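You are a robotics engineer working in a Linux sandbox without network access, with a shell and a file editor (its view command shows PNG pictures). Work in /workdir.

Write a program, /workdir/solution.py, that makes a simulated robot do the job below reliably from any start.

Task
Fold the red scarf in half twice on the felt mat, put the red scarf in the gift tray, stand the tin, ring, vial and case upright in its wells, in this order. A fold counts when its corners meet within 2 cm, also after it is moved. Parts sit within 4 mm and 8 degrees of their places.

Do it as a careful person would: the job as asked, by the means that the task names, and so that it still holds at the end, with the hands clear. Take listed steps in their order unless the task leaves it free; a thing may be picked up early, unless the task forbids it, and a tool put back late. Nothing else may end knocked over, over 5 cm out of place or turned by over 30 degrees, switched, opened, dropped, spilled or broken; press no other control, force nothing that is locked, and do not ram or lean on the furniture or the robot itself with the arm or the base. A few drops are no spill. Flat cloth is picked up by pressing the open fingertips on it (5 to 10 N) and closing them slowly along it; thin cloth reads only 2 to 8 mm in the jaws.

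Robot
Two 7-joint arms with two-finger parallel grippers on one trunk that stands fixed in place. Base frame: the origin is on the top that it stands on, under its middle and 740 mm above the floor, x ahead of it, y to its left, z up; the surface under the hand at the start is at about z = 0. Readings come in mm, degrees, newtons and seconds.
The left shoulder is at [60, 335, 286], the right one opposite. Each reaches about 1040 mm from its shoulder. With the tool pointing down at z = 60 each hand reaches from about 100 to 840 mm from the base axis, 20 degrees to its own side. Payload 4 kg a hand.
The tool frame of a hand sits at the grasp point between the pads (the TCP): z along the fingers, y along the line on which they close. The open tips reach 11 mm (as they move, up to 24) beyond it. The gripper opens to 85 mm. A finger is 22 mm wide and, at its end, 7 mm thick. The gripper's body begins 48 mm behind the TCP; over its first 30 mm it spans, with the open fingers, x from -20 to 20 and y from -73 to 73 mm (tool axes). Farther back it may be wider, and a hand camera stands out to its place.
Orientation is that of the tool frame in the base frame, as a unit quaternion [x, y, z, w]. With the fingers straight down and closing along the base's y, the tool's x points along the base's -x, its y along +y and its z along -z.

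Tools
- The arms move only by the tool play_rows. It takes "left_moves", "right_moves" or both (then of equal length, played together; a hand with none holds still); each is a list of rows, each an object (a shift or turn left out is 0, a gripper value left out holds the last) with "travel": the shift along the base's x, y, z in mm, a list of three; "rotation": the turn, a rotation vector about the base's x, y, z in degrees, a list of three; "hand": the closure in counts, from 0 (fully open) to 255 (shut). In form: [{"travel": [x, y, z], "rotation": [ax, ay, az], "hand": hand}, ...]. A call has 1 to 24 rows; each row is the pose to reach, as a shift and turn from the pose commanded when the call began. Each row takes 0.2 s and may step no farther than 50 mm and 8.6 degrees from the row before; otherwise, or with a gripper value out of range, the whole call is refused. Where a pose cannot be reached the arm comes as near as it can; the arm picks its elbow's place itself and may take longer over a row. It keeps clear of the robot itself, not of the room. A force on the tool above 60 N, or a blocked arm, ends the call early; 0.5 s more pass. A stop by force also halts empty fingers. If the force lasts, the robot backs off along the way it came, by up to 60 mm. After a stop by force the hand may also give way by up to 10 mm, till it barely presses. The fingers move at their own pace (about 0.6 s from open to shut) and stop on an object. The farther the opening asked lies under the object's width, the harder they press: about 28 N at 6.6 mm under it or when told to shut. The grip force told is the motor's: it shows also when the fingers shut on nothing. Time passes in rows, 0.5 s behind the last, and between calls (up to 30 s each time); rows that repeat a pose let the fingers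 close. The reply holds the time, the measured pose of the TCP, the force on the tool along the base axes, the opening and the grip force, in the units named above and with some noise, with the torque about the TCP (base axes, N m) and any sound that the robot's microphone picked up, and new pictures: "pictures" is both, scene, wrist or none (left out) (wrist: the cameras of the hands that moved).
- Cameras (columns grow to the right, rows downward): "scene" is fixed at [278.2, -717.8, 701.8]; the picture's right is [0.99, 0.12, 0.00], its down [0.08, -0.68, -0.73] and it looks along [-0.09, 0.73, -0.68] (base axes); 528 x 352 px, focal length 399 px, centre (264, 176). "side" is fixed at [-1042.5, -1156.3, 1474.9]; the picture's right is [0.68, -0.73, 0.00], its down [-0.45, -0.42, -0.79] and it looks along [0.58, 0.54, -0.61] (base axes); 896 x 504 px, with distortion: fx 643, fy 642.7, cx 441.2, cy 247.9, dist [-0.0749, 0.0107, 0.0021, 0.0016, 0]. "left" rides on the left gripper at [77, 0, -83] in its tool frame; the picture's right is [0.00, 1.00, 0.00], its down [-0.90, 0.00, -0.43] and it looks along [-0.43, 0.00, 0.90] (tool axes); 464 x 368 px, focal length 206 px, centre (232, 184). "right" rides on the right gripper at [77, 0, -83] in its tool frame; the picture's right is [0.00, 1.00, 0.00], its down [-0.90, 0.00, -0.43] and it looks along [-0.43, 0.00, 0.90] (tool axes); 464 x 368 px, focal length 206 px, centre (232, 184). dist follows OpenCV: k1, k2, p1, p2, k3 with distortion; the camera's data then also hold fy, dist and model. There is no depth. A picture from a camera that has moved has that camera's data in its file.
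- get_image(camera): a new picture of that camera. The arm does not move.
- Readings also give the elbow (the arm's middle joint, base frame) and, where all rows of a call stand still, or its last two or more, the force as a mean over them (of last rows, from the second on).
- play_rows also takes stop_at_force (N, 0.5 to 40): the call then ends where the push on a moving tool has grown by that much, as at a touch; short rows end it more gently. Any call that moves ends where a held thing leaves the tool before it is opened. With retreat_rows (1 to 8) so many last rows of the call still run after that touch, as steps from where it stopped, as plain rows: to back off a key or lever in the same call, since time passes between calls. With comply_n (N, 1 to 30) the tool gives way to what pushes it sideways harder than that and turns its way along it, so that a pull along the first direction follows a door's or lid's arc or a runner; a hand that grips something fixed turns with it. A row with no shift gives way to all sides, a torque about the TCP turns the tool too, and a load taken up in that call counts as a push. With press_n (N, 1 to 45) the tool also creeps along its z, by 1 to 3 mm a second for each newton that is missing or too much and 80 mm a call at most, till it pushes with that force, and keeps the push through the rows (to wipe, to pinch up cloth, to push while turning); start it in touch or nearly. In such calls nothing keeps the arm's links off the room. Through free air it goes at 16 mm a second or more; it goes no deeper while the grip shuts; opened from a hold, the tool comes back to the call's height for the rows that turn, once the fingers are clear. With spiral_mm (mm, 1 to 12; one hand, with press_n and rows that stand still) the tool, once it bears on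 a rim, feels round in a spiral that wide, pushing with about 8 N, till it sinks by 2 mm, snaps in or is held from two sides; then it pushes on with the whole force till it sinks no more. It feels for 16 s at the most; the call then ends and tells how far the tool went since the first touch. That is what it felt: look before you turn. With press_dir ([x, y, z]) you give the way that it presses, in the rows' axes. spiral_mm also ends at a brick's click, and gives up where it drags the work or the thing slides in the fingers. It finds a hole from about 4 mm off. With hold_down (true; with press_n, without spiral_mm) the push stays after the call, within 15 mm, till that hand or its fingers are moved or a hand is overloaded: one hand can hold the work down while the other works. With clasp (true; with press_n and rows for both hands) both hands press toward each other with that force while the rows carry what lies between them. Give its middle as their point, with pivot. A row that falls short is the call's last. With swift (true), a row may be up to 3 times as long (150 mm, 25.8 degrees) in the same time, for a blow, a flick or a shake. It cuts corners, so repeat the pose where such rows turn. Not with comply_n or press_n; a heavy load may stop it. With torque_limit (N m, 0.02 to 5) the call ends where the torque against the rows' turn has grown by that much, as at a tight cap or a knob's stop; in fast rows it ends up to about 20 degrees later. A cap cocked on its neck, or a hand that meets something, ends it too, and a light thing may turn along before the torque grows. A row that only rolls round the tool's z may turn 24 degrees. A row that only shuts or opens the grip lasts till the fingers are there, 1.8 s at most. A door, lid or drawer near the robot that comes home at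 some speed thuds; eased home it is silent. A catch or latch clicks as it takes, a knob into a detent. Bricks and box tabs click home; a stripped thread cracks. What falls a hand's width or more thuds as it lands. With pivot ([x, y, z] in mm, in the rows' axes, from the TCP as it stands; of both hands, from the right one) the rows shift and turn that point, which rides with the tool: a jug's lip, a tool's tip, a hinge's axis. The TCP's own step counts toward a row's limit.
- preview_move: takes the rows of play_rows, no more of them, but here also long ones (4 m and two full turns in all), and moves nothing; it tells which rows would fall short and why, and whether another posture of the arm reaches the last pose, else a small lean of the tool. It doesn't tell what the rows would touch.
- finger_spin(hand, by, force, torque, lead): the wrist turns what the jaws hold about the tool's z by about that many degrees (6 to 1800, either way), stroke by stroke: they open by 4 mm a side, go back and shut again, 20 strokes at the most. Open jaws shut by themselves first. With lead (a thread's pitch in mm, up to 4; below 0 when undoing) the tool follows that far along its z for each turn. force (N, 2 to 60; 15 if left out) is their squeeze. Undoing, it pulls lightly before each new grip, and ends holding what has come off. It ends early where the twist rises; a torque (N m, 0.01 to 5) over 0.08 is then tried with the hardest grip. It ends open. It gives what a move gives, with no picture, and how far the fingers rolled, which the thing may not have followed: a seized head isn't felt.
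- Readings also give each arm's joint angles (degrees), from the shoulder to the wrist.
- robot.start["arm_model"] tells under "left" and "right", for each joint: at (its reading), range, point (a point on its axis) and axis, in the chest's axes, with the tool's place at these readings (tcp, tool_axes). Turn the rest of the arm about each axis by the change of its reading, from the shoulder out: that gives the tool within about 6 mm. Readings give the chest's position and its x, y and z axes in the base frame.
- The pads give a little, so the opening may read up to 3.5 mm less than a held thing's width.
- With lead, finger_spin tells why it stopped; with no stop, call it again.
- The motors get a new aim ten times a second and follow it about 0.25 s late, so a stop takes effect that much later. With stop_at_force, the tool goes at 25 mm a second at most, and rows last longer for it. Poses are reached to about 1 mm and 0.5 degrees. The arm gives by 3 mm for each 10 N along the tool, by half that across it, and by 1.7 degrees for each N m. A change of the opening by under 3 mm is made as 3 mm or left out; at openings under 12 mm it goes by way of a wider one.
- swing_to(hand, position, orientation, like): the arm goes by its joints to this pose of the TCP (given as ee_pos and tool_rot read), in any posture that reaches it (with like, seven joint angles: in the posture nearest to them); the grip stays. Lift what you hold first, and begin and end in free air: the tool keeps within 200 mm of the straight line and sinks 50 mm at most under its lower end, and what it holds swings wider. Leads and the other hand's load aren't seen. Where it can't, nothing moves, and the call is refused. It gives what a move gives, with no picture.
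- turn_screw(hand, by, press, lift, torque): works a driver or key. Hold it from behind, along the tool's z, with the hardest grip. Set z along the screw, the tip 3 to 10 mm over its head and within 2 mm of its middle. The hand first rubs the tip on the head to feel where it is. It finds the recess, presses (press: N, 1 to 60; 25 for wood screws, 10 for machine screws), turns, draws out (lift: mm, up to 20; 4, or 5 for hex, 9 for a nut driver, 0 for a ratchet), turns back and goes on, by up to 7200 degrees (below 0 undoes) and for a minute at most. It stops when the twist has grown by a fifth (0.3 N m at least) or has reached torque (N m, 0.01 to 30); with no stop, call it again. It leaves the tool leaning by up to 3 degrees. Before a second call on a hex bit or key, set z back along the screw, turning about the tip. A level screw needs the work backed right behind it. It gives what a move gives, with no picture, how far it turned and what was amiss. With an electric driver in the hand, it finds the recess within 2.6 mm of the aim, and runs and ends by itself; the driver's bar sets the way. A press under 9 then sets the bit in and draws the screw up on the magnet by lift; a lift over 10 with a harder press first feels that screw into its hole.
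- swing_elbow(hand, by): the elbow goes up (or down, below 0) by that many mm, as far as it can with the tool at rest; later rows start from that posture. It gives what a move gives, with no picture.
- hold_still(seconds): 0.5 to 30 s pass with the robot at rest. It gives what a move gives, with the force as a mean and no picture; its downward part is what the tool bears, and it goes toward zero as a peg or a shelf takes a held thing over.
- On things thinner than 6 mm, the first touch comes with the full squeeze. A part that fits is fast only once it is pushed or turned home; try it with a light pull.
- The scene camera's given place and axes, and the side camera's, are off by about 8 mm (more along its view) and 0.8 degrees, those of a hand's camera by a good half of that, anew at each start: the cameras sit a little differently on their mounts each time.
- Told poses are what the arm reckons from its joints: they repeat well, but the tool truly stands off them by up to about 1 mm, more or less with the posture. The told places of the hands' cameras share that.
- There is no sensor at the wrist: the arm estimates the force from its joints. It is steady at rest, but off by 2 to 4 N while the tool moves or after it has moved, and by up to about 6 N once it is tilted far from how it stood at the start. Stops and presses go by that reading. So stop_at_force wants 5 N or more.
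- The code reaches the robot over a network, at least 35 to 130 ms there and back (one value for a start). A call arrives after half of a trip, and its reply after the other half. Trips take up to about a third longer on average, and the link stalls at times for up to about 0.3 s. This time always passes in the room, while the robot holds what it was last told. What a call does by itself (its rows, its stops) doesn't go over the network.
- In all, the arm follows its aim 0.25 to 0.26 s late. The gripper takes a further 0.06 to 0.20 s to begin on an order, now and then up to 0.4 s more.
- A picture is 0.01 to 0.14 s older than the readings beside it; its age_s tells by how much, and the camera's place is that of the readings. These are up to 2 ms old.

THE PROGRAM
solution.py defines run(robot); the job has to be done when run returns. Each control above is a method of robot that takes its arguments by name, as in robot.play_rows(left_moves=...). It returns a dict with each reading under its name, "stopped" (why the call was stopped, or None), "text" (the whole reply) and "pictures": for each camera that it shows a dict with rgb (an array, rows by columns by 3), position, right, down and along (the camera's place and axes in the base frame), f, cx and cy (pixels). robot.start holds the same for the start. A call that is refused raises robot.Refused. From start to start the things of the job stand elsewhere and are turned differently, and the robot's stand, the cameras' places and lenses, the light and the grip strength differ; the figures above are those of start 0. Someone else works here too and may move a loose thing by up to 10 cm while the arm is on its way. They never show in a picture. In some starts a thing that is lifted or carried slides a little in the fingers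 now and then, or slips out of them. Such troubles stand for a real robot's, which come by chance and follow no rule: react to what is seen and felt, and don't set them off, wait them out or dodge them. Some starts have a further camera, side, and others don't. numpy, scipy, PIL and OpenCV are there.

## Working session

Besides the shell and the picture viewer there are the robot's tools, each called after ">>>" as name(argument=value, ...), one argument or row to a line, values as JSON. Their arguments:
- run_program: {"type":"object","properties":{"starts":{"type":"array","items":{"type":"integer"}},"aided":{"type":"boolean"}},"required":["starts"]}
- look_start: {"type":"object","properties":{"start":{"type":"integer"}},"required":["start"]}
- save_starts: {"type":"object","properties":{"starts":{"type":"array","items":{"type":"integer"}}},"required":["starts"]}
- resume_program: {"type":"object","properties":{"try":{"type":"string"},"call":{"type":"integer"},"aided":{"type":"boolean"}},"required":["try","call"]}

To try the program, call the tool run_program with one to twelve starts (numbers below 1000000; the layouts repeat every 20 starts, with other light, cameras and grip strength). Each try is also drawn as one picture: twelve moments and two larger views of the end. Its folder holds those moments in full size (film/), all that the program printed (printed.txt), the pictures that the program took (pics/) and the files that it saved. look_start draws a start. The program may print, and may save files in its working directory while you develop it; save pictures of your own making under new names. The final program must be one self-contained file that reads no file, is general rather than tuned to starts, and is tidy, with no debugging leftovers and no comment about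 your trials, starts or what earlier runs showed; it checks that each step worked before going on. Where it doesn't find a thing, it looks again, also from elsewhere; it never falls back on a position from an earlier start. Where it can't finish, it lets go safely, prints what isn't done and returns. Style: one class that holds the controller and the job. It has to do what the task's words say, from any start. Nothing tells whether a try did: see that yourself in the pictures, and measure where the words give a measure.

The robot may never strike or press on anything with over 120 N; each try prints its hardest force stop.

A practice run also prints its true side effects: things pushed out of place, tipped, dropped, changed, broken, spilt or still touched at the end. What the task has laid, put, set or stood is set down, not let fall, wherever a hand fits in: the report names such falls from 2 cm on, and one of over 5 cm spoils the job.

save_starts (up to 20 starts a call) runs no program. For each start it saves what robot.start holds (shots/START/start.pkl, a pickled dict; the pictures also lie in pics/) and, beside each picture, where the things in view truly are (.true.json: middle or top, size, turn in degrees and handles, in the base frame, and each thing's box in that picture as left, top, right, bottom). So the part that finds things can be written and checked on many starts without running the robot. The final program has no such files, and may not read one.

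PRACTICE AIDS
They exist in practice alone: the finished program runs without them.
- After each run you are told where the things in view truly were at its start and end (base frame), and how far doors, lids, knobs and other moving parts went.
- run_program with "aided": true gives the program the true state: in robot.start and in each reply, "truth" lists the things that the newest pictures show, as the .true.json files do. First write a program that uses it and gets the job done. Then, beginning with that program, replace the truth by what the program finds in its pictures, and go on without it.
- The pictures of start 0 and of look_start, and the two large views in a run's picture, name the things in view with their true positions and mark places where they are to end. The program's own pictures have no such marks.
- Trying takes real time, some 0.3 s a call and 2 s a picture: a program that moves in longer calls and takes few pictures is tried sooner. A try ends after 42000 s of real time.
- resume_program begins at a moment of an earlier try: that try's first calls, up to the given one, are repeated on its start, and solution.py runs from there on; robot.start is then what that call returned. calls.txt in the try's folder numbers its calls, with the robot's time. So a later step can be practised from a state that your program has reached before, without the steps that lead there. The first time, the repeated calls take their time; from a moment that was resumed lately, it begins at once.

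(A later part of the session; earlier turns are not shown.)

```bash
cd /workdir && cat dev/fold.py dev/vis0.py solution.py
```

```text
from ex import *
import re
class Fo(X):
    def lean(s,side,pos,yaw,minx=300):
        sh=s.chest+s.model[side]['point'][1]
        d=np.array([max(0,minx-pos[0]),0.0]) if minx else np.zeros(2)
        for i in range(60):
            v=pos+np.r_[d,np.sqrt(309**2-d@d)]-sh
            if np.linalg.norm(v)<712: break
            d[1]-=np.sign(v[1])*3
        n=np.linalg.norm(d)
        return pos,Rot.from_rotvec(np.cross(UP,np.r_[d,0])/max(n,1e-9)*np.arcsin(n/309))*s.tool(yaw)
    def duo(s,c,z,ang,half,yaws,minx=0):
        d=np.array([np.cos(np.radians(ang)),np.sin(np.radians(ang))])*half
        return {'left':s.lean('left',np.r_[c+d,z],yaws[0],minx),'right':s.lean('right',np.r_[c-d,z],yaws[1],minx)}
    def pinch1(s,at,w,F,st=4.0,keep=0,z=0):
        hs=list(at)
        s.tag='down'; s.mv({h:[s.contact_pose(p,y,0,w,25+z),s.contact_pose(p,y,0,w,1+z)] for h,(p,y) in at.items()},grip=w)
        s.tag='press'; s.rows({h:[{}]*4 for h in hs},press_n=F,press_dir=[0,0,-1])
        for i in range(4):
            x=max(s.width(h) for h in hs)
            if x<14: break
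            s.tag='slide'; s.rows({h:[{'hand':s.counts(v),'travel':[keep*(v-x)/2,0,s.tip(v)-s.tip(x)]} for v,_ in ramp(x,10 if F>12 else 7,st=st)] for h in hs},press_n=F,press_dir=[0,0,-1])
            if F>12: F=8; s.rows({h:[{}]*3 for h in hs},press_n=F,press_dir=[0,0,-1])
        top=s.sc()[1]
        s.shut(hs)
        return top
    def mv(s,g,**k):
        if s.move(g,**k): return True
        if 'left the tool' in s.now['text']: return s.move({h:v[-1] if isinstance(v,list) else v for h,v in g.items()},**k)
    def pinch(s,at,w,F,name,need=0.35,dw=5,**k):
        hist={h:[] for h in at}; todo=list(at)
        for n in range(3):
            top=s.pinch1({h:at[h] for h in todo},w+(dw if n else 0),F,**k)
            for h in todo: hist[h].append((s.width(h),round(top)))
            todo=[h for h in at if s.width(h)<need]
            if not todo: break
            s.tag='up'; s.mv({h:s.pos(h)+[0,0,25] for h in todo})
            s.rows({h:[{'hand':s.counts(w+dw)}] for h in todo})
        log('P',name,'w',w,'F',F,hist)
        return not todo
    def go(s,L,**k): return s.mv({h:[p[h] for p in L] for h in SIDES},**k)
    def report(s,name):
        C,top,op=s.sc(); d=lambda i,j:ri((C[i]-C[j])[:2])
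        D=max(np.linalg.norm(C[i]-C[j]) for i in range(4) for j in range(i))
        if name.endswith('1'): log('R',name,d(0,3),d(1,2),'top',round(top),'op',op,'W',s.width('left'),s.width('right'))
        else: log('R',name,ri(C[:,:2]-C[:,:2].mean(0)),'z',ri(C[:,2]),'max',round(D),'top',round(top),'op',op,'W',s.width('left'),s.width('right'))
LAY=((30,222),(55,190),(255,50),(280,36))
def fold1(b,th=6,F=42,w=33):
    c=np.array(b.truth['red scarf']['centre'][:2]); H=161; Y=(90,90)
    for h,sg in (('left',1),('right',-1)): b.swing(h,np.r_[c+[0,sg*H],150],b.tool(90+th))
    if not b.pinch({'left':(c+[0,H],90+th),'right':(c-[0,H],90+th)},w,F,'f1',dw=0,need=1.0): return
    H-=2; c0=np.array([c[0]-135,np.clip(100,c[1]-70,c[1]+110)])
    b.tag='lift'; b.go([b.duo(c,100,90,H,Y),b.duo(c,235,90,H,Y),b.duo(c0,235,90,H,Y,265)],step=35)
    b.rows({h:[{}]*5 for h in SIDES})
    b.tag='lay'; b.go([b.duo(c0+[x,0],z,90,H,Y,265) for x,z in LAY],step=25); b.report('lay1')
    return c,c0+[280,0],H
def arc(b,O,H,beta,rho,dl,sg=1,ze=40,dyaw=0):
    P=[]
    for f in np.radians(np.arange(15,181,15)):
        s=H*rho*np.sin(f); yaw=90+np.degrees(f)*(1+dyaw/180) if sg>0 else 270-np.degrees(f)
        P.append((np.r_[O+[-s*np.cos(np.radians(beta))-dl*f/np.pi,sg*H*np.cos(f)],36+s*np.sin(np.radians(beta))+0.8*dl*f/np.pi],b.tool(yaw)))
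    P.append((np.r_[O+[0,-sg*H],ze],b.tool(270 if sg>0 else 90)))
    return P
def fold1m(b,th=6,F=42,w=33):
    c=np.array(b.truth['red scarf']['centre'][:2]); H=161; Y=(270,270)
    for h,sg in (('left',1),('right',-1)): b.swing(h,np.r_[c+[0,sg*H],150],b.tool(270+th))
    if not b.pinch({'left':(c+[0,H],270+th),'right':(c-[0,H],270+th)},w,F,'f1',dw=0,need=1.0): return
    H-=2; c0=np.array([590,np.clip(100,c[1]-25,c[1]+110)])
    b.tag='lift'; b.go([b.duo(c,100,90,H,Y),b.duo(c,235,90,H,Y),b.duo((c+c0)/2,235,90,H,Y),b.duo(c0,235,90,H,Y)],step=35)
    b.rows({h:[{}]*5 for h in SIDES})
    b.tag='lay'; b.go([b.duo(c0-[x,0],z,90,H,Y) for x,z in LAY],step=25); b.report('lay1')
    return c,c0-[280,0],H
def arcm(b,O,H,beta,rho,dl,end=(0,0),ze=40):
    P=[]
    for f in np.radians(np.arange(15,181,15)):
        s=H*rho*np.sin(f); u=f/np.pi
        P.append((np.r_[O+np.array(end)*u+[s*np.cos(np.radians(beta))+dl*u,H*np.cos(f)],36+s*np.sin(np.radians(beta))+0.7*dl*u],b.tool(270-np.degrees(f))))
    P.append((np.r_[O+end+[0,-H],ze],b.tool(90)))
    return P
def yaw_for(d,lo=30):
    """yaw whose closing direction is d"""
    return (np.degrees(np.arctan2(d[1],d[0]))-90-lo)%180+lo
def funnel(b,h,u,gap=30,over=5,z=3):
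    u=np.array(u,float)/np.linalg.norm(u); v=np.array([-u[1],u[0]]); C=b.sc()[0][:,:2]; a=C@u; l=C@v; m=l.mean()
    pen=gap/2-11; a0=(a-np.abs(l-m)).min()+pen-14; a1=a.max()+pen+over; y=yaw_for(v,60)
    p=u*a0+v*m; b.tag='fdown'; b.mv({h:[b.contact_pose(p,y,0,gap,60),b.contact_pose(p,y,0,gap,z-3)]},grip=gap)
    b.rows({h:[{}]*3},press_n=7,press_dir=[0,0,-1]); n=int((a1-a0)/5)+1
    b.tag='funnel'; b.rows({h:[{'travel':list(u*(a1-a0)*min(1,(i+1)/n))+[0]} for i in range(min(24,n+1))]},press_n=7,press_dir=[0,0,-1]); b.report('pushed')
    p=b.pos(h); b.mv({h:[p+np.r_[-u*8,8],p+np.r_[-u*15,60]]},step=10); b.report('funnel')
def edge_pinch(b,h,e,n,w=60,ins=30,F=8,z=5):
    """e: point on the edge, n: outward normal"""
    p=e+n*(w/2-ins); y=yaw_for(n,60)
    b.tag='down'; b.mv({h:[b.contact_pose(p,y,0,w,70),b.contact_pose(p,y,0,w,z)]},grip=w)
    b.rows({h:[{}]*4},press_n=F,press_dir=[0,0,-1])
    b.rows({h:[{'hand':b.counts(v),'travel':list(n*(v-w)/2)+[b.tip(v)-b.tip(w)]} for v,_ in ramp(w,8,st=4)]},press_n=F,press_dir=[0,0,-1]); b.shut([h])
def fold2(b,O,H,beta=28,rho=0.9,dl=50,end=(0,0)):
    L='left'
    b.tag='open'; b.rows({'right':[{'hand':b.counts(26)}]})
    b.tag='away'; b.mv({'right':[np.r_[O+[-5,-H],110],np.r_[O+[90,-H-330],200]]})
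    b.tag='flip'; b.mv({L:arcm(b,O,H,beta,rho,dl,end)},step=25)
    b.tag='open'; b.rows({L:[{'hand':b.counts(26)}]})
    b.tag='up'; b.mv({L:[b.pos(L)+[0,0,70],np.r_[O+[80,-60],190],np.r_[O+[120,230],250]]}); b.report('flip')
def straddle(b,h,T,u,d,F,yaw,adv=0,st=4.0,w=85):
    p=T+u*d
    b.tag='down'; b.mv({h:[b.contact_pose(p,yaw,0,w,60),b.contact_pose(p,yaw,0,w,1)]},grip=w)
    b.rows({h:[{}]*4},press_n=F,press_dir=[0,0,-1]); b.report('landed')
    for end in (12,12):
        x=b.width(h)
        if x<end+4: continue
        b.tag='slide'; b.rows({h:[{'hand':b.counts(v),'travel':list(u*adv*(x-v)/w)+[b.tip(v)-b.tip(x)]} for v,_ in ramp(x,end,st=st)]},press_n=F,press_dir=[0,0,-1])
    b.shut([h]); b.report('shut')
import numpy as np, cv2
from scipy.spatial.transform import Rotation as Rot
from scipy.optimize import least_squares
from scipy.ndimage import map_coordinates
def prep(p):
    rgb=np.asarray(p['rgb'],np.float32); lg=np.log(cv2.GaussianBlur(rgb,(0,0),0.6)+6)
    return dict(p,light=lg.mean(2),red=lg[...,0]-lg[...,1],blue=lg[...,2]-lg[...,1],lin=rgb)
def lens(v,m):
    A=np.array([v[k] for k in ('right','down','along')],float).T
    return np.array(v['position'])+A@m[:3],A@Rot.from_rotvec(np.radians(m[3:])).as_matrix()
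def project(v,P,m):
    o,A=lens(v,m); d=(P-o)@A
    return v['f']*d[...,:2]/d[...,2:]+[v['cx']-.5,v['cy']-.5]
def ground(v,uv,z,m):
    o,A=lens(v,m); d=np.c_[(uv-[v['cx']-.5,v['cy']-.5])/v['f'],np.ones(len(uv))]@A.T
    return (o+d*((z-o[2])/d[:,2:]))[:,:2]
def outline(v):
    mask=((v['red']>0.65)&(v['blue']>-0.25)).astype(np.uint8)
    mask=cv2.morphologyEx(mask,cv2.MORPH_CLOSE,np.ones((5,5),np.uint8))
    c=max(cv2.findContours(mask,cv2.RETR_EXTERNAL,cv2.CHAIN_APPROX_NONE)[0],key=cv2.contourArea)[:,0].astype(float)
    t=np.roll(c,-4,0)-np.roll(c,4,0); n=np.c_[-t[:,1],t[:,0]]/np.maximum(np.linalg.norm(t,axis=1),1e-6)[:,None]
    s=np.arange(-3,3.01,.5); S=c[:,None]+s[:,None]*n[:,None]
    at=lambda ch:map_coordinates(ch,[S[...,1],S[...,0]],order=1,cval=np.nan)
    G=at(v['lin'][...,0]-v['lin'][...,1]); L=at(v['light']); R=at(v['red']); B=at(v['blue'])
    hi,lo=G[:,:3].max(1),G[:,-1]
    ok=(L[:,-1]>L[:,0]-0.35)&(R[:,-1]<0.25)&(hi-lo>20)&(B[:,-1]>-0.35)
    off=-3+0.5*(np.clip((G-lo[:,None])/np.maximum(hi-lo,1)[:,None],0,1)[:,3:].sum(1)+2.5)
    return (c+off[:,None]*n)[ok]
def sqd(xy,q):
    a=np.radians(q[2]); d=(xy-q[:2])@np.array([[np.cos(a),-np.sin(a)],[np.sin(a),np.cos(a)]])
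    return np.abs(d).max(1)-q[3]/2
def calib(V):
    E=[outline(v)[::2] for v in V]; m0=np.zeros(6)
    (cx,cy),_,a=cv2.minAreaRect(ground(V[0],E[0],3.5,m0).astype(np.float32))
    allp=np.vstack([ground(v,e,3.5,m0) for v,e in zip(V,E)]); (cx,cy),sz,a=cv2.minAreaRect(allp.astype(np.float32))
    x=np.r_[m0,cx,cy,(a+45)%90-45,360]
    def res(x): return np.r_[np.concatenate([sqd(ground(v,e,3.5,x[:6]),x[6:]) for v,e in zip(V,E)]),x[:3]/5,x[3:6]/.5]
    for sc in (5,0.6): r=least_squares(res,x,loss='soft_l1' if sc>1 else 'cauchy',f_scale=sc); x=r.x
    return x,np.median(np.abs(r.fun)),[len(e) for e in E]
def circle(x,y,z,r,n=40,a0=0,a1=360):
    a=np.radians(a0+(np.arange(n)+.5)/n*(a1-a0)); c,s=np.cos(a),np.sin(a)
    return np.c_[x+r*c,y+r*s,np.full(n,z),-s,c,0*a]
def line(p,q,n=10,m=0.12):
    p,q=np.array(p,float),np.array(q,float); f=np.linspace(m,1-m,n)[:,None]
    return np.c_[p+f*(q-p),np.tile((q-p)/np.linalg.norm(q-p),(n,1))]
def square(x,y,z,h):
    C=[(x-h,y-h,z),(x+h,y-h,z),(x+h,y+h,z),(x-h,y+h,z)]
    return np.vstack([line(C[i],C[(i+1)%4]) for i in range(4)])
def place(S,q):
    R=Rot.from_euler('z',q[2],degrees=True).as_matrix().T
    return np.c_[S[:,:3]@R+[q[0],q[1],0],S[:,3:]@R]
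def edges(v,ch,S,m,reach):
    uv=project(v,S[:,:3],m); t=project(v,S[:,:3]+.5*S[:,3:],m)-uv
    n=np.c_[-t[:,1],t[:,0]]/np.linalg.norm(t,axis=1)[:,None]
    s=np.arange(-reach-1.5,reach+1.51,.5); Q=uv[:,None]+s[:,None]*n[:,None]
    pr=map_coordinates(ch,[Q[...,1],Q[...,0]],order=1,cval=np.nan)
    g=np.nan_to_num(pr[:,4:]-pr[:,:-4]); s=s[2:-2]
    k=(g*np.exp(-.5*(s/reach)**2))[:,1:-1].argmax(1)+1; i=np.arange(len(k))
    a,b,c=g[i,k-1],g[i,k],g[i,k+1]
    off=s[k]+np.clip(.25*(c-a)/np.maximum(2*b-a-c,1e-6),-.5,.5)
    return uv+off[:,None]*n,n,b
def fit(V,chan,shape,x,m,reaches=(6,3,2),full=.12):
    for reach in reaches:
        F=[edges(v,chan(v),shape(x,v),m,reach) for v in V]
        def res(x): return np.concatenate([((project(v,shape(x,v)[:,:3],m)-f[0])*f[1]).sum(1)*np.sqrt(np.clip(f[2]/full,0,1)) for v,f in zip(V,F)])
        r=least_squares(res,x,loss='cauchy',f_scale=reach/5); x=r.x
    return x,np.median(np.abs(r.fun)),np.median(np.concatenate([f[2] for f in F]))
import sys; sys.path.insert(0,'/workdir/dev')
from fold import *
def lean(b,pos,yaw,side='right'):
    sh=b.chest+b.model[side]['point'][1]; out=np.r_[pos[:2]-sh[:2],0]; out/=np.linalg.norm(out)
    for a in sorted(range(-40,41,2),key=abs):
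        R=Rot.from_rotvec(np.cross(UP,out)*np.radians(a))*b.tool(yaw)
        v=pos-309*R.apply(UP)-sh
        if 270<np.linalg.norm(v)<712 and np.linalg.norm(v[:2])>170: return R
def run(robot):
    b=Fo(robot); b.note(robot.start); R='right'
    def view(n,p,yaw,cams=('right',)):
        p=np.array(p,float)
        try: b.swing(R,p,lean(b,p,yaw))
        except robot.Refused: return
        b.rows({R:[{'hand':0}]},pictures='both' if 'scene' in cams else 'wrist'); b.save(n,cams)
    b.swing('left',[380,520,330],b.tool(270))
    view('s0',[380,-150,400],180,('right','scene'))
    c=np.array(b.truth['red scarf']['centre'][:2]); sh=np.array([60,-335]); t=c+[-108,-430]
    def pull(p,r=620): v=p-sh; return sh+v*min(1,r/np.linalg.norm(v))
    view('c0',np.r_[pull(c,590),340],180)
    view('c1',np.r_[pull(c+[0,-150]),200],90)
    view('c2',np.r_[pull(c+[110,-160],660),140],180)
    view('c3',np.r_[pull(c+[-90,-120]),220],270)
    w=t+[0,-107]
    view('w0',np.r_[w+[30,0],130],270)
    view('w1',np.r_[w+[30,0],130],90)
    view('p0',np.r_[w+[60,-110],330],90)
    view('p1',np.r_[w+[-120,-80],330],90)
    for n in ('hair pin tin','wooden scarf ring','glitter vial','brooch case'):
        if n not in b.truth: log('MISSING',n); continue
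        p=np.array(b.truth[n]['centre'][:2]); az=np.degrees(np.arctan2(*(p-sh)[::-1]))
        yaw=az+180 if np.linalg.norm(p-sh)<330 else 270
        b.mv({R:np.r_[b.pos(R)[:2],200]})
        view('h'+n.split()[-1],np.r_[p,190],yaw)
        b.mv({R:(np.r_[p,100],lean(b,np.r_[p,100],yaw))},pictures='wrist'); b.save('l'+n.split()[-1])
        log('PART',n,p,b.truth[n]['centre'])
    b.mv({R:np.r_[b.pos(R)[:2],200]})
```

View /workdir/start0/pics/000_scene.png

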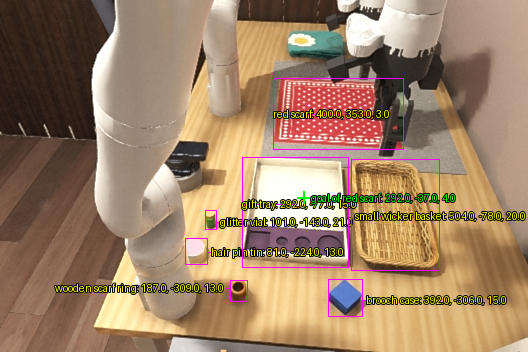

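```bash
cd /workdir && cat sheet.py lg.py dev/viz.py tbl.py && python3 tbl.py && ls runs/026_start0 && ls runs | tail -30 && cat runs/025_start0/solution.py 2>/dev/null | head -60; ls runs/025*/ | head -30
```

```text
import sys
from PIL import Image, ImageDraw
# usage: sheet.py out cols scale files...
import os
out,cols,sc=sys.argv[1],int(sys.argv[2]),float(sys.argv[3]); fs=[f for f in sys.argv[4:] if os.path.exists(f)]
ims=[Image.open(f).convert('RGB') for f in fs]
ims=[i.resize((int(i.width*sc),int(i.height*sc)),Image.LANCZOS) for i in ims]
w=max(i.width for i in ims);h=max(i.height for i in ims)
W=Image.new('RGB',(w*cols,h*((len(ims)+cols-1)//cols)))
for k,(i,f) in enumerate(zip(ims,fs)):
    ImageDraw.Draw(i).text((3,3),f[5:],fill=(255,255,0))
    W.paste(i,(w*(k%cols),h*(k//cols)))
W.save(out)
import sys,re,glob
run=sys.argv[1]; pat=sys.argv[2] if len(sys.argv)>2 else '.'; only=sys.argv[3:] 
for f in sorted(glob.glob(f'runs/{run}_start*/log.txt'),key=lambda f:int(f.split('start')[1].split('/')[0])):
    st=f.split('start')[1].split('/')[0]
    if only and st not in only: continue
    print('==',st)
    for l in open(f):
        if re.search(pat,l): print(re.sub(r' r\d+ t=[\d.]+','',re.sub(r' q\[[^\]]*\]','',l.rstrip()))[:330])
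import numpy as np, cv2, pickle, json
from PIL import Image
def load(f):
    if f.endswith('.pkl'): return pickle.load(open(f,'rb'))
    p=json.load(open(f.replace('.png','.json'))); p['rgb']=np.array(Image.open(f).convert('RGB')); return p
def proj(p,P):
    d=np.asarray(P,float)-np.array(p['position']); z=d@np.array(p['along'])
    return np.stack([p['cx']+p['f']*(d@np.array(p['right']))/z,p['cy']+p['f']*(d@np.array(p['down']))/z],-1)
def ortho(p,x0,x1,y0,y1,z=3,s=2):
    # rows: x increasing downward, columns: y increasing to the right
    X,Y=np.meshgrid(np.arange(x0,x1,1/s),np.arange(y0,y1,1/s),indexing='ij')
    uv=proj(p,np.stack([X,Y,np.full_like(X,z)],-1)).astype(np.float32)
    return cv2.remap(np.asarray(p['rgb'],np.uint8),uv[...,0]-.5,uv[...,1]-.5,cv2.INTER_CUBIC)
import json,pickle,sys
for s in range(20):
    d=pickle.load(open(f'shots/{s}/start.pkl','rb'))
    th={}
    for c in ['scene','side','left','right']:
        try: t=json.load(open(f'shots/{s}/pics/000_{c}.true.json'))
        except: continue
        for x in t['things']:
            th[x['name']+('_top' if 'top' in x else '')]=x
    print('==',s,list(d['pictures']),d['left_ee_pos'],d['right_ee_pos'],d['pictures']['scene']['position'],d['pictures']['scene']['f'], d['chest position'])
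    for k,x in th.items():
        print('   ',k,x.get('centre',x.get('top')),x.get('size',x.get('corners')),x.get('yaw'))
== 0 ['scene', 'right', 'left', 'side'] [426.1, 172.0, 248.2] [410.8, -207.2, 336.5] [ 278.2 -717.8  701.8] 399.2 [-0.0, -0.1, 285.8]
    red scarf [400.0, 353.0, 3.0] [[220.0, 533.0, 3.0], [220.0, 173.0, 3.0], [580.0, 173.0, 3.0], [580.0, 533.0, 3.0]] None
    felt mat_top [460.0, 373.0, 3.0] [580.0, 540.0] 90.0
    gift tray_top [292.0, -37.0, 4.0] [214.0, 212.0] 90.0
    hair pin tin [81.0, -224.0, 13.0] [50.0, 50.0, 25.0] -163.0
    wooden scarf ring [187.0, -309.0, 13.0] [32.0, 32.0, 26.0] 4.0
    glitter vial [101.0, -143.0, 21.0] [23.0, 23.0, 42.0] -26.0
    brooch case [392.0, -306.0, 15.0] [44.0, 44.0, 29.0] -133.0
    small wicker basket [504.0, -78.0, 20.0] [320.0, 170.0, 40.0] -91.0
    gift tray [292.0, -77.0, 15.0] [300.0, 218.0, 30.0] -90.0
    bare hair stick [232.0, -446.0, 22.0] [13.0, 13.0, 179.0] -90.0
== 1 ['scene', 'right', 'left', 'side'] [450.3, 93.2, 244.2] [545.0, -363.7, 264.3] [ 407.1 -695.6  743.9] 416.0 [0.1, -0.0, 285.6]
    red scarf [400.0, 353.0, 3.0] [[220.0, 533.0, 3.0], [220.0, 173.0, 3.0], [580.0, 173.0, 3.0], [580.0, 533.0, 3.0]] None
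    felt mat_top [460.0, 373.0, 3.0] [580.0, 540.0] 90.0
    gift tray_top [292.0, -37.0, 4.0] [214.0, 212.0] 90.0
    hair pin tin [217.0, -318.0, 13.0] [50.0, 50.0, 25.0] 50.0
    wooden scarf ring [302.0, -301.0, 13.0] [32.0, 32.0, 26.0] -33.0
    glitter vial [503.0, -315.0, 21.0] [23.0, 23.0, 42.0] 85.0
    brooch case [396.0, -309.0, 15.0] [44.0, 44.0, 29.0] -169.0
    small wicker basket [566.0, -109.0, 20.0] [320.0, 170.0, 40.0] -74.0
    hair stick pattern card [619.0, -645.0, 133.0] [420.0, 193.0, 265.0] -90.0
    gift tray [292.0, -77.0, 15.0] [300.0, 218.0, 30.0] -90.0
    bare hair stick [232.0, -522.0, 22.0] [13.0, 13.0, 179.0] -90.0
    stick rest [210.0, -485.0, 11.0] [115.0, 85.0, 22.0] -90.0
== 2 ['scene', 'right', 'left', 'side'] [371.9, -53.7, 243.8] [409.0, -523.0, 319.8] [-362.3 -921.5  917.7] 483.6 [-0.1, 0.1, 285.7]
    red scarf [400.0, 153.0, 3.0] [[220.0, 333.0, 3.0], [220.0, -27.0, 3.0], [580.0, -27.0, 3.0], [580.0, 333.0, 3.0]] None
    felt mat_top [460.0, 173.0, 3.0] [580.0, 540.0] 90.0
    gift tray_top [292.0, -237.0, 4.0] [214.0, 212.0] 90.0
    hair pin tin [545.0, -533.0, 13.0] [50.0, 50.0, 25.0] -57.0
    wooden scarf ring [162.0, -542.0, 13.0] [32.0, 32.0, 26.0] -142.0
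    glitter vial [370.0, -502.0, 21.0] [23.0, 23.0, 42.0] 82.0
    brooch case [302.0, -531.0, 15.0] [44.0, 44.0, 29.0] -171.0
    gift tray [292.0, -277.0, 15.0] [300.0, 218.0, 30.0] -90.0
    small wicker basket [531.0, -291.0, 20.0] [320.0, 170.0, 40.0] -88.0
    bare hair stick [232.0, -722.0, 22.0] [13.0, 13.0, 179.0] -90.0
    stick rest [210.0, -685.0, 11.0] [115.0, 85.0, 22.0] -90.0
    hair stick pattern card [619.0, -845.0, 133.0] [420.0, 193.0, 265.0] -90.0
== 3 ['scene', 'right', 'left', 'side'] [439.0, 137.2, 278.8] [426.8, -171.4, 296.0] [-162.4 -319.  1034.3] 308.9 [0.0, -0.2, 285.8]
    red scarf [400.0, 353.0, 3.0] [[220.0, 533.0, 3.0], [220.0, 173.0, 3.0], [580.0, 173.0, 3.0], [580.0, 533.0, 3.0]] None
    felt mat_top [460.0, 373.0, 3.0] [580.0, 540.0] 90.0
    gift tray_top [292.0, -37.0, 4.0] [214.0, 212.0] 90.0
    hair pin tin [21.0, -241.0, 13.0] [50.0, 50.0, 25.0] 1.0
    wooden scarf ring [322.0, -288.0, 13.0] [32.0, 32.0, 26.0] 91.0
    glitter vial [374.0, -270.0, 21.0] [23.0, 23.0, 42.0] -58.0
    brooch case [108.0, -138.0, 15.0] [44.0, 44.0, 29.0] 102.0
    small wicker basket [523.0, -125.0, 20.0] [320.0, 170.0, 40.0] -90.0
    gift tray [292.0, -77.0, 15.0] [300.0, 218.0, 30.0] -90.0
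    bare hair stick [232.0, -446.0, 22.0] [13.0, 13.0, 179.0] -90.0
== 4 ['scene', 'right', 'left', 'side'] [452.4, -83.9, 326.6] [206.6, -781.5, 277.0] [ 605.7 -782.6 1050. ] 344.9 [-0.2, -0.0, 285.7]
    red scarf [400.0, 53.0, 3.0] [[220.0, 233.0, 3.0], [220.0, -127.0, 3.0], [580.0, -127.0, 3.0], [580.0, 233.0, 3.0]] None
    felt mat_top [460.0, 73.0, 3.0] [580.0, 540.0] 90.0
    gift tray_top [292.0, -337.0, 4.0] [214.0, 212.0] 90.0
    hair pin tin [566.0, -609.0, 13.0] [50.0, 50.0, 25.0] 148.0
    wooden scarf ring [144.0, -638.0, 13.0] [32.0, 32.0, 26.0] 179.0
    glitter vial [202.0, -559.0, 21.0] [23.0, 23.0, 42.0] -104.0
    brooch case [487.0, -625.0, 15.0] [44.0, 44.0, 29.0] 161.0
    bare hair stick [232.0, -822.0, 22.0] [13.0, 13.0, 179.0] -90.0
    stick rest [210.0, -785.0, 11.0] [115.0, 85.0, 22.0] -90.0
    pearl bead [260.0, -930.0, 11.0] [18.0, 18.0, 13.0] -90.0
    spacer bead [160.0, -930.0, 8.0] [17.0, 17.0, 8.0] -90.0
    bead tray [210.0, -1030.0, 5.0] [260.0, 160.0, 9.0] -90.0
    small wicker basket [498.0, -390.0, 20.0] [320.0, 170.0, 40.0] -91.0
== 5 ['scene', 'right', 'left', 'side'] [446.8, 106.9, 322.5] [490.6, -234.2, 273.6] [-398.6 -991.1 1336.3] 483.6 [-0.0, 0.0, 285.8]
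    red scarf [400.0, 353.0, 3.0] [[220.0, 533.0, 3.0], [220.0, 173.0, 3.0], [580.0, 173.0, 3.0], [580.0, 533.0, 3.0]] None
    felt mat_top [460.0, 373.0, 3.0] [580.0, 540.0] 90.0
    gift tray_top [292.0, -37.0, 4.0] [214.0, 212.0] 90.0
    hair pin tin [571.0, -369.0, 13.0] [50.0, 50.0, 25.0] -5.0
    wooden scarf ring [125.0, -100.0, 13.0] [32.0, 32.0, 26.0] -146.0
    glitter vial [258.0, -361.0, 21.0] [23.0, 23.0, 42.0] -35.0
    brooch case [419.0, -350.0, 15.0] [44.0, 44.0, 29.0] 14.0
    small wicker basket [527.0, -110.0, 20.0] [320.0, 170.0, 40.0] -92.0
    gift tray [292.0, -77.0, 15.0] [300.0, 218.0, 30.0] -90.0
    bare hair stick [232.0, -484.0, 22.0] [13.0, 13.0, 179.0] -90.0
== 6 ['scene', 'right', 'left', 'side'] [376.1, -3.0, 248.8] [61.8, -676.4, 325.2] [  167.7 -1346.8   982.4] 483.6 [-0.1, 0.0, 285.8]
    red scarf [400.0, -47.0, 3.0] [[220.0, 133.0, 3.0], [220.0, -227.0, 3.0], [580.0, -227.0, 3.0], [580.0, 133.0, 3.0]] None
    felt mat_top [460.0, -27.0, 3.0] [580.0, 540.0] 90.0
    gift tray_top [292.0, -438.0, 4.0] [214.0, 212.0] 90.0
    hair pin tin [269.0, -767.0, 13.0] [50.0, 50.0, 25.0] 86.0
    wooden scarf ring [412.0, -722.0, 13.0] [32.0, 32.0, 26.0] 141.0
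    glitter vial [91.0, -730.0, 21.0] [23.0, 23.0, 42.0] -140.0
    brooch case [123.0, -661.0, 15.0] [44.0, 44.0, 29.0] 90.0
    bare hair stick [232.0, -923.0, 22.0] [13.0, 13.0, 179.0] -90.0
    stick rest [210.0, -885.0, 11.0] [115.0, 85.0, 22.0] -90.0
    gift tray [292.0, -478.0, 15.0] [300.0, 218.0, 30.0] -90.0
    folded teal t-shirt [355.0, 372.0, 10.0] [189.0, 229.0, 21.0] -91.0
== 7 ['scene', 'right', 'left', 'side'] [436.9, 140.8, 297.7] [479.5, -255.9, 339.9] [ 604.2 -591.8  830.7] 399.9 [0.1, -0.0, 285.8]
    red scarf [400.0, 353.0, 3.0] [[220.0, 533.0, 3.0], [220.0, 173.0, 3.0], [580.0, 173.0, 3.0], [580.0, 533.0, 3.0]] None
    felt mat_top [460.0, 373.0, 3.0] [580.0, 540.0] 90.0
    gift tray_top [292.0, -37.0, 4.0] [214.0, 212.0] 90.0
    hair pin tin [210.0, -329.0, 13.0] [50.0, 50.0, 25.0] -32.0
    wooden scarf ring [321.0, -326.0, 13.0] [32.0, 32.0, 26.0] -25.0
    glitter vial [134.0, -225.0, 21.0] [23.0, 23.0, 42.0] 160.0
    brooch case [548.0, -322.0, 15.0] [44.0, 44.0, 29.0] -35.0
    small wicker basket [529.0, -102.0, 20.0] [320.0, 170.0, 40.0] -93.0
    gift tray [292.0, -77.0, 15.0] [300.0, 218.0, 30.0] -90.0
== 8 ['scene', 'right', 'left', 'side'] [506.8, 196.0, 244.6] [459.7, -289.6, 244.9] [ 641.6 -708.3  690.7] 413.6 [-0.1, -0.1, 285.7]
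    red scarf [400.0, 353.0, 3.0] [[220.0, 533.0, 3.0], [220.0, 173.0, 3.0], [580.0, 173.0, 3.0], [580.0, 533.0, 3.0]] None
    felt mat_top [460.0, 373.0, 3.0] [580.0, 540.0] 90.0
    gift tray_top [292.0, -37.0, 4.0] [214.0, 212.0] 90.0
    hair pin tin [267.0, -333.0, 13.0] [50.0, 50.0, 25.0] -120.0
    wooden scarf ring [85.0, -215.0, 13.0] [32.0, 32.0, 26.0] -64.0
    glitter vial [419.0, -371.0, 21.0] [23.0, 23.0, 42.0] 118.0
    brooch case [506.0, -316.0, 15.0] [44.0, 44.0, 29.0] 105.0
    small wicker basket [502.0, -87.0, 20.0] [320.0, 170.0, 40.0] -92.0
    gift tray [292.0, -77.0, 15.0] [300.0, 218.0, 30.0] -90.0
    bare hair stick [232.0, -522.0, 22.0] [13.0, 13.0, 179.0] -90.0
    stick rest [210.0, -485.0, 11.0] [115.0, 85.0, 22.0] -90.0
    hair stick pattern card [619.0, -645.0, 133.0] [420.0, 193.0, 265.0] -90.0
== 9 ['scene', 'right', 'left', 'side'] [543.6, -6.6, 326.9] [207.7, -781.3, 302.5] [  368.1 -1141.1   714.4] 376.4 [-0.1, 0.0, 285.7]
    red scarf [350.0, -97.0, 3.0] [[170.0, 83.0, 3.0], [170.0, -277.0, 3.0], [530.0, -277.0, 3.0], [530.0, 83.0, 3.0]] None
    felt mat_top [410.0, -77.0, 3.0] [580.0, 540.0] 90.0
    gift tray_top [242.0, -487.0, 4.0] [214.0, 212.0] 90.0
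    hair pin tin [11.0, -748.0, 13.0] [50.0, 50.0, 25.0] 102.0
    wooden scarf ring [230.0, -786.0, 13.0] [32.0, 32.0, 26.0] 177.0
    glitter vial [86.0, -677.0, 21.0] [23.0, 23.0, 42.0] -39.0
    brooch case [464.0, -746.0, 15.0] [44.0, 44.0, 29.0] -91.0
    bare hair stick [182.0, -972.0, 22.0] [13.0, 13.0, 179.0] -90.0
    stick rest [160.0, -935.0, 11.0] [115.0, 85.0, 22.0] -90.0
    gift tray [242.0, -527.0, 15.0] [300.0, 218.0, 30.0] -90.0
    pearl bead [160.0, -1080.0, 11.0] [18.0, 18.0, 13.0] -90.0
    spacer bead [110.0, -1080.0, 8.0] [17.0, 17.0, 8.0] -90.0
== 10 ['scene', 'right', 'left', 'side'] [417.1, 193.6, 282.4] [502.5, -208.5, 255.2] [  210.3 -1038.    900. ] 483.6 [0.2, 0.1, 285.8]
    red scarf [400.0, 353.0, 3.0] [[220.0, 533.0, 3.0], [220.0, 173.0, 3.0], [580.0, 173.0, 3.0], [580.0, 533.0, 3.0]] None
    felt mat_top [460.0, 373.0, 3.0] [580.0, 540.0] 90.0
    gift tray_top [292.0, -37.0, 4.0] [214.0, 212.0] 90.0
    hair pin tin [593.0, -300.0, 13.0] [50.0, 50.0, 25.0] 20.0
    wooden scarf ring [355.0, -286.0, 13.0] [32.0, 32.0, 26.0] 100.0
    glitter vial [115.0, -228.0, 21.0] [23.0, 23.0, 42.0] -153.0
    brooch case [450.0, -291.0, 15.0] [44.0, 44.0, 29.0] 18.0
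    small wicker basket [512.0, -85.0, 20.0] [320.0, 170.0, 40.0] -89.0
    gift tray [292.0, -77.0, 15.0] [300.0, 218.0, 30.0] -90.0
    bare hair stick [232.0, -446.0, 22.0] [13.0, 13.0, 179.0] -90.0
== 11 ['scene', 'right', 'left', 'side'] [537.5, -81.0, 325.0] [67.9, -805.2, 238.7] [ 336.8 -900.1 1023.7] 386.1 [0.1, -0.1, 285.8]
    red scarf [400.0, 53.0, 3.0] [[220.0, 233.0, 3.0], [220.0, -127.0, 3.0], [580.0, -127.0, 3.0], [580.0, 233.0, 3.0]] None
    felt mat_top [460.0, 73.0, 3.0] [580.0, 540.0] 90.0
    gift tray_top [292.0, -337.0, 4.0] [214.0, 212.0] 90.0
    hair pin tin [389.0, -616.0, 13.0] [50.0, 50.0, 25.0] -72.0
    wooden scarf ring [167.0, -580.0, 13.0] [32.0, 32.0, 26.0] 93.0
    glitter vial [100.0, -637.0, 21.0] [23.0, 23.0, 42.0] 35.0
    brooch case [513.0, -626.0, 15.0] [44.0, 44.0, 29.0] 39.0
    bare hair stick [232.0, -746.0, 22.0] [13.0, 13.0, 179.0] -90.0
    stick rest [210.0, -785.0, 11.0] [115.0, 85.0, 22.0] -90.0
    spacer bead [160.0, -930.0, 8.0] [17.0, 17.0, 8.0] -90.0
    pearl bead [260.0, -930.0, 11.0] [18.0, 18.0, 13.0] -90.0
    bead tray [210.0, -1030.0, 5.0] [260.0, 160.0, 9.0] -90.0
    small wicker basket [522.0, -391.0, 20.0] [320.0, 170.0, 40.0] -99.0
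== 12 ['scene', 'right', 'left', 'side'] [542.4, -31.0, 289.2] [210.2, -782.0, 282.0] [  304.7 -1118.4   709.6] 404.8 [-0.1, -0.1, 285.7]
    red scarf [350.0, 3.0, 3.0] [[170.0, 183.0, 3.0], [170.0, -177.0, 3.0], [530.0, -177.0, 3.0], [530.0, 183.0, 3.0]] None
    felt mat_top [410.0, 23.0, 3.0] [580.0, 540.0] 90.0
    gift tray_top [242.0, -387.0, 4.0] [214.0, 212.0] 90.0
    hair pin tin [75.0, -614.0, 13.0] [50.0, 50.0, 25.0] 163.0
    wooden scarf ring [369.0, -690.0, 13.0] [32.0, 32.0, 26.0] 30.0
    glitter vial [469.0, -695.0, 21.0] [23.0, 23.0, 42.0] -77.0
    brooch case [290.0, -664.0, 15.0] [44.0, 44.0, 29.0] -11.0
    bare hair stick [182.0, -872.0, 22.0] [13.0, 13.0, 179.0] -90.0
    stick rest [160.0, -835.0, 11.0] [115.0, 85.0, 22.0] -90.0
    pearl bead [160.0, -980.0, 11.0] [18.0, 18.0, 13.0] -90.0
    spacer bead [110.0, -980.0, 8.0] [17.0, 17.0, 8.0] -90.0
    bead tray [160.0, -1080.0, 5.0] [260.0, 160.0, 9.0] -90.0
    gift tray [242.0, -427.0, 15.0] [300.0, 218.0, 30.0] -90.0
== 13 ['scene', 'right', 'left', 'side'] [542.0, -41.4, 305.8] [208.6, -781.8, 294.0] [ 657.6 -983.3  832.7] 390.3 [0.1, -0.2, 285.7]
    red scarf [400.0, 53.0, 3.0] [[220.0, 233.0, 3.0], [220.0, -127.0, 3.0], [580.0, -127.0, 3.0], [580.0, 233.0, 3.0]] None
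    felt mat_top [460.0, 73.0, 3.0] [580.0, 540.0] 90.0
    gift tray_top [292.0, -337.0, 4.0] [214.0, 212.0] 90.0
    hair pin tin [490.0, -626.0, 13.0] [50.0, 50.0, 25.0] -103.0
    wooden scarf ring [248.0, -629.0, 13.0] [32.0, 32.0, 26.0] 62.0
    glitter vial [131.0, -597.0, 21.0] [23.0, 23.0, 42.0] -55.0
    brooch case [358.0, -616.0, 15.0] [44.0, 44.0, 29.0] -176.0
    bare hair stick [232.0, -822.0, 22.0] [13.0, 13.0, 179.0] -90.0
    stick rest [210.0, -785.0, 11.0] [115.0, 85.0, 22.0] -90.0
    pearl bead [260.0, -930.0, 11.0] [18.0, 18.0, 13.0] -90.0
    spacer bead [160.0, -930.0, 8.0] [17.0, 17.0, 8.0] -90.0
    bead tray [210.0, -1030.0, 5.0] [260.0, 160.0, 9.0] -90.0
== 14 ['scene', 'right', 'left', 'side'] [372.8, -52.3, 251.7] [345.3, -502.0, 241.4] [ 135.7 -870.7  816.7] 358.0 [0.0, 0.1, 285.7]
    red scarf [400.0, 53.0, 3.0] [[220.0, 233.0, 3.0], [220.0, -127.0, 3.0], [580.0, -127.0, 3.0], [580.0, 233.0, 3.0]] None
    felt mat_top [460.0, 73.0, 3.0] [580.0, 540.0] 90.0
    gift tray_top [292.0, -337.0, 4.0] [214.0, 212.0] 90.0
    hair pin tin [150.0, -597.0, 13.0] [50.0, 50.0, 25.0] -50.0
    wooden scarf ring [526.0, -609.0, 13.0] [32.0, 32.0, 26.0] 136.0
    glitter vial [460.0, -618.0, 21.0] [23.0, 23.0, 42.0] 139.0
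    brooch case [389.0, -598.0, 15.0] [44.0, 44.0, 29.0] -114.0
    gift tray [292.0, -377.0, 15.0] [300.0, 218.0, 30.0] -90.0
    small wicker basket [496.0, -387.0, 20.0] [320.0, 170.0, 40.0] -90.0
    bare hair stick [232.0, -822.0, 22.0] [13.0, 13.0, 179.0] -90.0
    stick rest [210.0, -785.0, 11.0] [115.0, 85.0, 22.0] -90.0
== 15 ['scene', 'right', 'left', 'side'] [540.1, -59.5, 292.2] [205.6, -780.3, 261.1] [  622.6 -1565.6  1309.7] 483.6 [-0.2, 0.0, 285.8]
    red scarf [350.0, 3.0, 3.0] [[170.0, 183.0, 3.0], [170.0, -177.0, 3.0], [530.0, -177.0, 3.0], [530.0, 183.0, 3.0]] None
    felt mat_top [410.0, 23.0, 3.0] [580.0, 540.0] 90.0
    gift tray_top [242.0, -388.0, 4.0] [214.0, 212.0] 90.0
    hair pin tin [44.0, -629.0, 13.0] [50.0, 50.0, 25.0] 74.0
    wooden scarf ring [260.0, -647.0, 13.0] [32.0, 32.0, 26.0] -21.0
    glitter vial [366.0, -710.0, 21.0] [23.0, 23.0, 42.0] 144.0
    brooch case [429.0, -690.0, 15.0] [44.0, 44.0, 29.0] -3.0
    bare hair stick [182.0, -873.0, 22.0] [13.0, 13.0, 179.0] -90.0
    stick rest [160.0, -835.0, 11.0] [115.0, 85.0, 22.0] -90.0
    pearl bead [160.0, -980.0, 11.0] [18.0, 18.0, 13.0] -90.0
    spacer bead [110.0, -980.0, 8.0] [17.0, 17.0, 8.0] -90.0
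    bead tray [160.0, -1080.0, 5.0] [260.0, 160.0, 9.0] -90.0
    gift tray [242.0, -428.0, 15.0] [300.0, 218.0, 30.0] -90.0
== 16 ['scene', 'right', 'left', 'side'] [450.6, 90.7, 270.0] [462.4, -286.4, 302.2] [ 607.4 -758.   655. ] 444.7 [-0.1, 0.0, 285.7]
    red scarf [400.0, 303.0, 3.0] [[220.0, 483.0, 3.0], [220.0, 123.0, 3.0], [580.0, 123.0, 3.0], [580.0, 483.0, 3.0]] None
    felt mat_top [460.0, 323.0, 3.0] [580.0, 540.0] 90.0
    gift tray_top [292.0, -87.0, 4.0] [214.0, 212.0] 90.0
    hair pin tin [237.0, -346.0, 13.0] [50.0, 50.0, 25.0] -85.0
    wooden scarf ring [433.0, -378.0, 13.0] [32.0, 32.0, 26.0] 1.0
    glitter vial [605.0, -348.0, 21.0] [23.0, 23.0, 42.0] -138.0
    brooch case [329.0, -384.0, 15.0] [44.0, 44.0, 29.0] 121.0
    small wicker basket [496.0, -137.0, 20.0] [320.0, 170.0, 40.0] -90.0
    gift tray [292.0, -127.0, 15.0] [300.0, 218.0, 30.0] -90.0
    bare hair stick [232.0, -534.0, 22.0] [13.0, 13.0, 179.0] -90.0
== 17 ['scene', 'right', 'left', 'side'] [443.0, 122.4, 297.0] [474.9, -263.8, 270.9] [ 205.6 -734.5  658.1] 397.8 [0.0, 0.1, 285.8]
    red scarf [400.0, 353.0, 3.0] [[220.0, 533.0, 3.0], [220.0, 173.0, 3.0], [580.0, 173.0, 3.0], [580.0, 533.0, 3.0]] None
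    felt mat_top [460.0, 373.0, 3.0] [580.0, 540.0] 90.0
    gift tray_top [292.0, -38.0, 4.0] [214.0, 212.0] 90.0
    hair pin tin [338.0, -333.0, 13.0] [50.0, 50.0, 25.0] 129.0
    wooden scarf ring [109.0, -187.0, 13.0] [32.0, 32.0, 26.0] 130.0
    glitter vial [527.0, -282.0, 21.0] [23.0, 23.0, 42.0] -107.0
    brooch case [194.0, -327.0, 15.0] [44.0, 44.0, 29.0] -143.0
    small wicker basket [516.0, -85.0, 20.0] [320.0, 170.0, 40.0] -87.0
    gift tray [292.0, -78.0, 15.0] [300.0, 218.0, 30.0] -90.0
    bare hair stick [232.0, -523.0, 22.0] [13.0, 13.0, 179.0] -90.0
    stick rest [210.0, -485.0, 11.0] [115.0, 85.0, 22.0] -90.0
    hair stick pattern card [619.0, -645.0, 133.0] [420.0, 193.0, 265.0] -90.0
== 18 ['scene', 'right', 'left', 'side'] [507.4, 193.7, 284.8] [499.0, -337.4, 319.1] [351.1 884.1 884.4] 310.2 [0.0, 0.0, 285.7]
    red scarf [350.0, 353.0, 3.0] [[170.0, 533.0, 3.0], [170.0, 173.0, 3.0], [530.0, 173.0, 3.0], [530.0, 533.0, 3.0]] None
    felt mat_top [410.0, 373.0, 3.0] [580.0, 540.0] 90.0
    gift tray_top [242.0, -37.0, 4.0] [214.0, 212.0] 90.0
    hair pin tin [373.0, -303.0, 13.0] [50.0, 50.0, 25.0] -97.0
    wooden scarf ring [189.0, -349.0, 13.0] [32.0, 32.0, 26.0] 143.0
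    glitter vial [449.0, -348.0, 21.0] [23.0, 23.0, 42.0] 24.0
    brooch case [179.0, -275.0, 15.0] [44.0, 44.0, 29.0] -66.0
    small wicker basket [482.0, -85.0, 20.0] [320.0, 170.0, 40.0] -90.0
    hair stick pattern card [569.0, -645.0, 133.0] [420.0, 193.0, 265.0] -90.0
== 19 ['scene', 'right', 'left', 'side'] [543.5, -5.0, 292.1] [207.7, -781.4, 245.4] [  387.  -1384.7   928.1] 483.6 [-0.0, -0.1, 285.8]
    red scarf [350.0, 3.0, 3.0] [[170.0, 183.0, 3.0], [170.0, -177.0, 3.0], [530.0, -177.0, 3.0], [530.0, 183.0, 3.0]] None
    felt mat_top [410.0, 23.0, 3.0] [580.0, 540.0] 90.0
    gift tray_top [242.0, -387.0, 4.0] [214.0, 212.0] 90.0
    hair pin tin [191.0, -636.0, 13.0] [50.0, 50.0, 25.0] 131.0
    wooden scarf ring [418.0, -670.0, 13.0] [32.0, 32.0, 26.0] 155.0
    glitter vial [38.0, -625.0, 21.0] [23.0, 23.0, 42.0] -22.0
    brooch case [319.0, -651.0, 15.0] [44.0, 44.0, 29.0] -34.0
    bare hair stick [182.0, -872.0, 22.0] [13.0, 13.0, 179.0] -90.0
    stick rest [160.0, -835.0, 11.0] [115.0, 85.0, 22.0] -90.0
    pearl bead [160.0, -980.0, 11.0] [18.0, 18.0, 13.0] -90.0
    spacer bead [110.0, -980.0, 8.0] [17.0, 17.0, 8.0] -90.0
    bead tray [160.0, -1080.0, 5.0] [260.0, 160.0, 9.0] -90.0
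    gift tray [242.0, -427.0, 15.0] [300.0, 218.0, 30.0] -90.0
c0_right.pkl
c0_right.png
c1_right.pkl
c1_right.png
c2_right.pkl
c2_right.png
c3_right.pkl
c3_right.png
calls.txt
film
film.png
hcase_right.pkl
hcase_right.png
hring_right.pkl
hring_right.png
htin_right.pkl
htin_right.png
hvial_right.pkl
hvial_right.png
lcase_right.pkl
lcase_right.png
log.txt
lring_right.pkl
lring_right.png
ltin_right.pkl
ltin_right.png
lvial_right.pkl
lvial_right.png
p0_right.pkl
p0_right.png
p1_right.pkl
p1_right.png
pics
printed.txt
s0_right.pkl
s0_right.png
s0_scene.pkl
s0_scene.png
solution.py
w0_right.pkl
w0_right.png
w1_right.pkl
w1_right.png
024_start160
024_start180
024_start20
024_start200
024_start220
024_start40
024_start60
024_start80
025_start0
025_start100
025_start120
025_start140
025_start160
025_start180
025_start20
025_start200
025_start220
025_start40
025_start60
025_start80
026_start0
026_start12
026_start16
026_start18
026_start2
026_start3
026_start5
026_start6
026_start8
026_start9
import sys; sys.path.insert(0,'/workdir/dev')
from fold import *
def run(robot):
    b=Fo(robot); b.note(robot.start); k=START//20%12; R='right'
    r=fold1m(b)
    if r is None: return
    c,O,H=r; bay=c+[-108,-390]
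    fold2(b,O,H,25,0.9,55,(-3,3))
    d,F,st=((15,6,10),(20,6,10),(20,10,25),(20,4,10))[k%4]; adv=0; log('PAR',d,F,st)
    C=b.sc()[0][:,:2]; u=np.array([-1,1])/2**.5; v=np.array([1,1])/2**.5
    T=C.mean(0); T=T+u*((C@u).min()-T@u)*0.5
    yaw=135
    b.swing(R,np.r_[T+u*d,150],b.tool(yaw)); b.rows({R:[{}]},pictures='wrist'); b.save('pre')
    straddle(b,R,T,u,d,F,yaw,adv,st)
    p=b.pos(R)[:2]; L=240-d-adv
    b.tag='lift3'; b.mv({R:[np.r_[p+u*5,45],np.r_[p+u*35,75]]},step=20,pictures='wrist'); b.save('lift'); b.report('lift0')
    q=bay+u*120
    b.mv({R:[np.r_[p+u*120,200],np.r_[p+u*160,L+80],np.r_[q,L+80]]},step=30); b.rows({R:[{}]*5})
    e=bay-u*(118-d-adv); D=np.linalg.norm(q-e)
    b.tag='lay3'; b.mv({R:[np.r_[q-u*x,z] for x,z in ((0,L+35),(20,L+5),(D-35,62),(D,31))]},step=20); b.report('laid')
    b.tag='open'; b.rows({R:[{'hand':b.counts(w)} for w in (15,25,35)]})
    def look(n): b.tag='up'; b.mv({R:[b.pos(R)+[0,0,30],np.r_[e+u*25,100]]},pictures='wrist'); b.save(n); b.report(n)
    look('tray')
    def pat(x,w,F,w1=None):
        T=b.sc()[0][:,:2].mean(0); p=T+u*x
        b.mv({R:[b.contact_pose(p,yaw,0,w,45)]},grip=w); b.mv({R:[b.contact_pose(p,yaw,0,w,6)]},step=8)
        b.rows({R:[{}]*5},press_n=F,press_dir=[0,0,-1]); b.report('pressed')
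        if w1: b.slide([R],w,w1,F,st=5)
    if k//4==0: pat(2,1,8); look('f1pat'); pat(25,1,8,50); look('f2iron')
    elif k//4==1: pat(22,14,10,60); look('f1iron'); pat(2,1,8); look('f2pat')
    else: pat(40,16,10,70); look('f1iron'); pat(2,1,8); look('f2pat')
runs/025_start0/:
calls.txt
f1pat_right.pkl
f1pat_right.png
f2iron_right.pkl
f2iron_right.png
film
film.png
lift_right.pkl
lift_right.png
log.txt
pics
pre_right.pkl
pre_right.png
printed.txt
solution.py
tray_right.pkl
tray_right.png

runs/025_start100/:
calls.txt
f1iron_right.pkl
f1iron_right.png
f2pat_right.pkl
f2pat_right.png
film
film.png
lift_right.pkl
lift_right.png
log.txt
```

```bash
cd /workdir && python3 sheet.py /tmp/a.png 4 0.9 runs/026_start0/{s0,c0,c1,c2,c3,w0,w1,p0,p1,htin,ltin,hring,lring,hvial,lvial,lcase}_right.png && python3 sheet.py /tmp/b.png 4 0.9 runs/025_start40/{pre,lift,tray}_right.png runs/025_start120/{pre,lift,tray}_right.png runs/025_start100/{pre,lift,tray}_right.png runs/025_start140/{pre,lift,tray}_right.png
```

```text
(no output)
```

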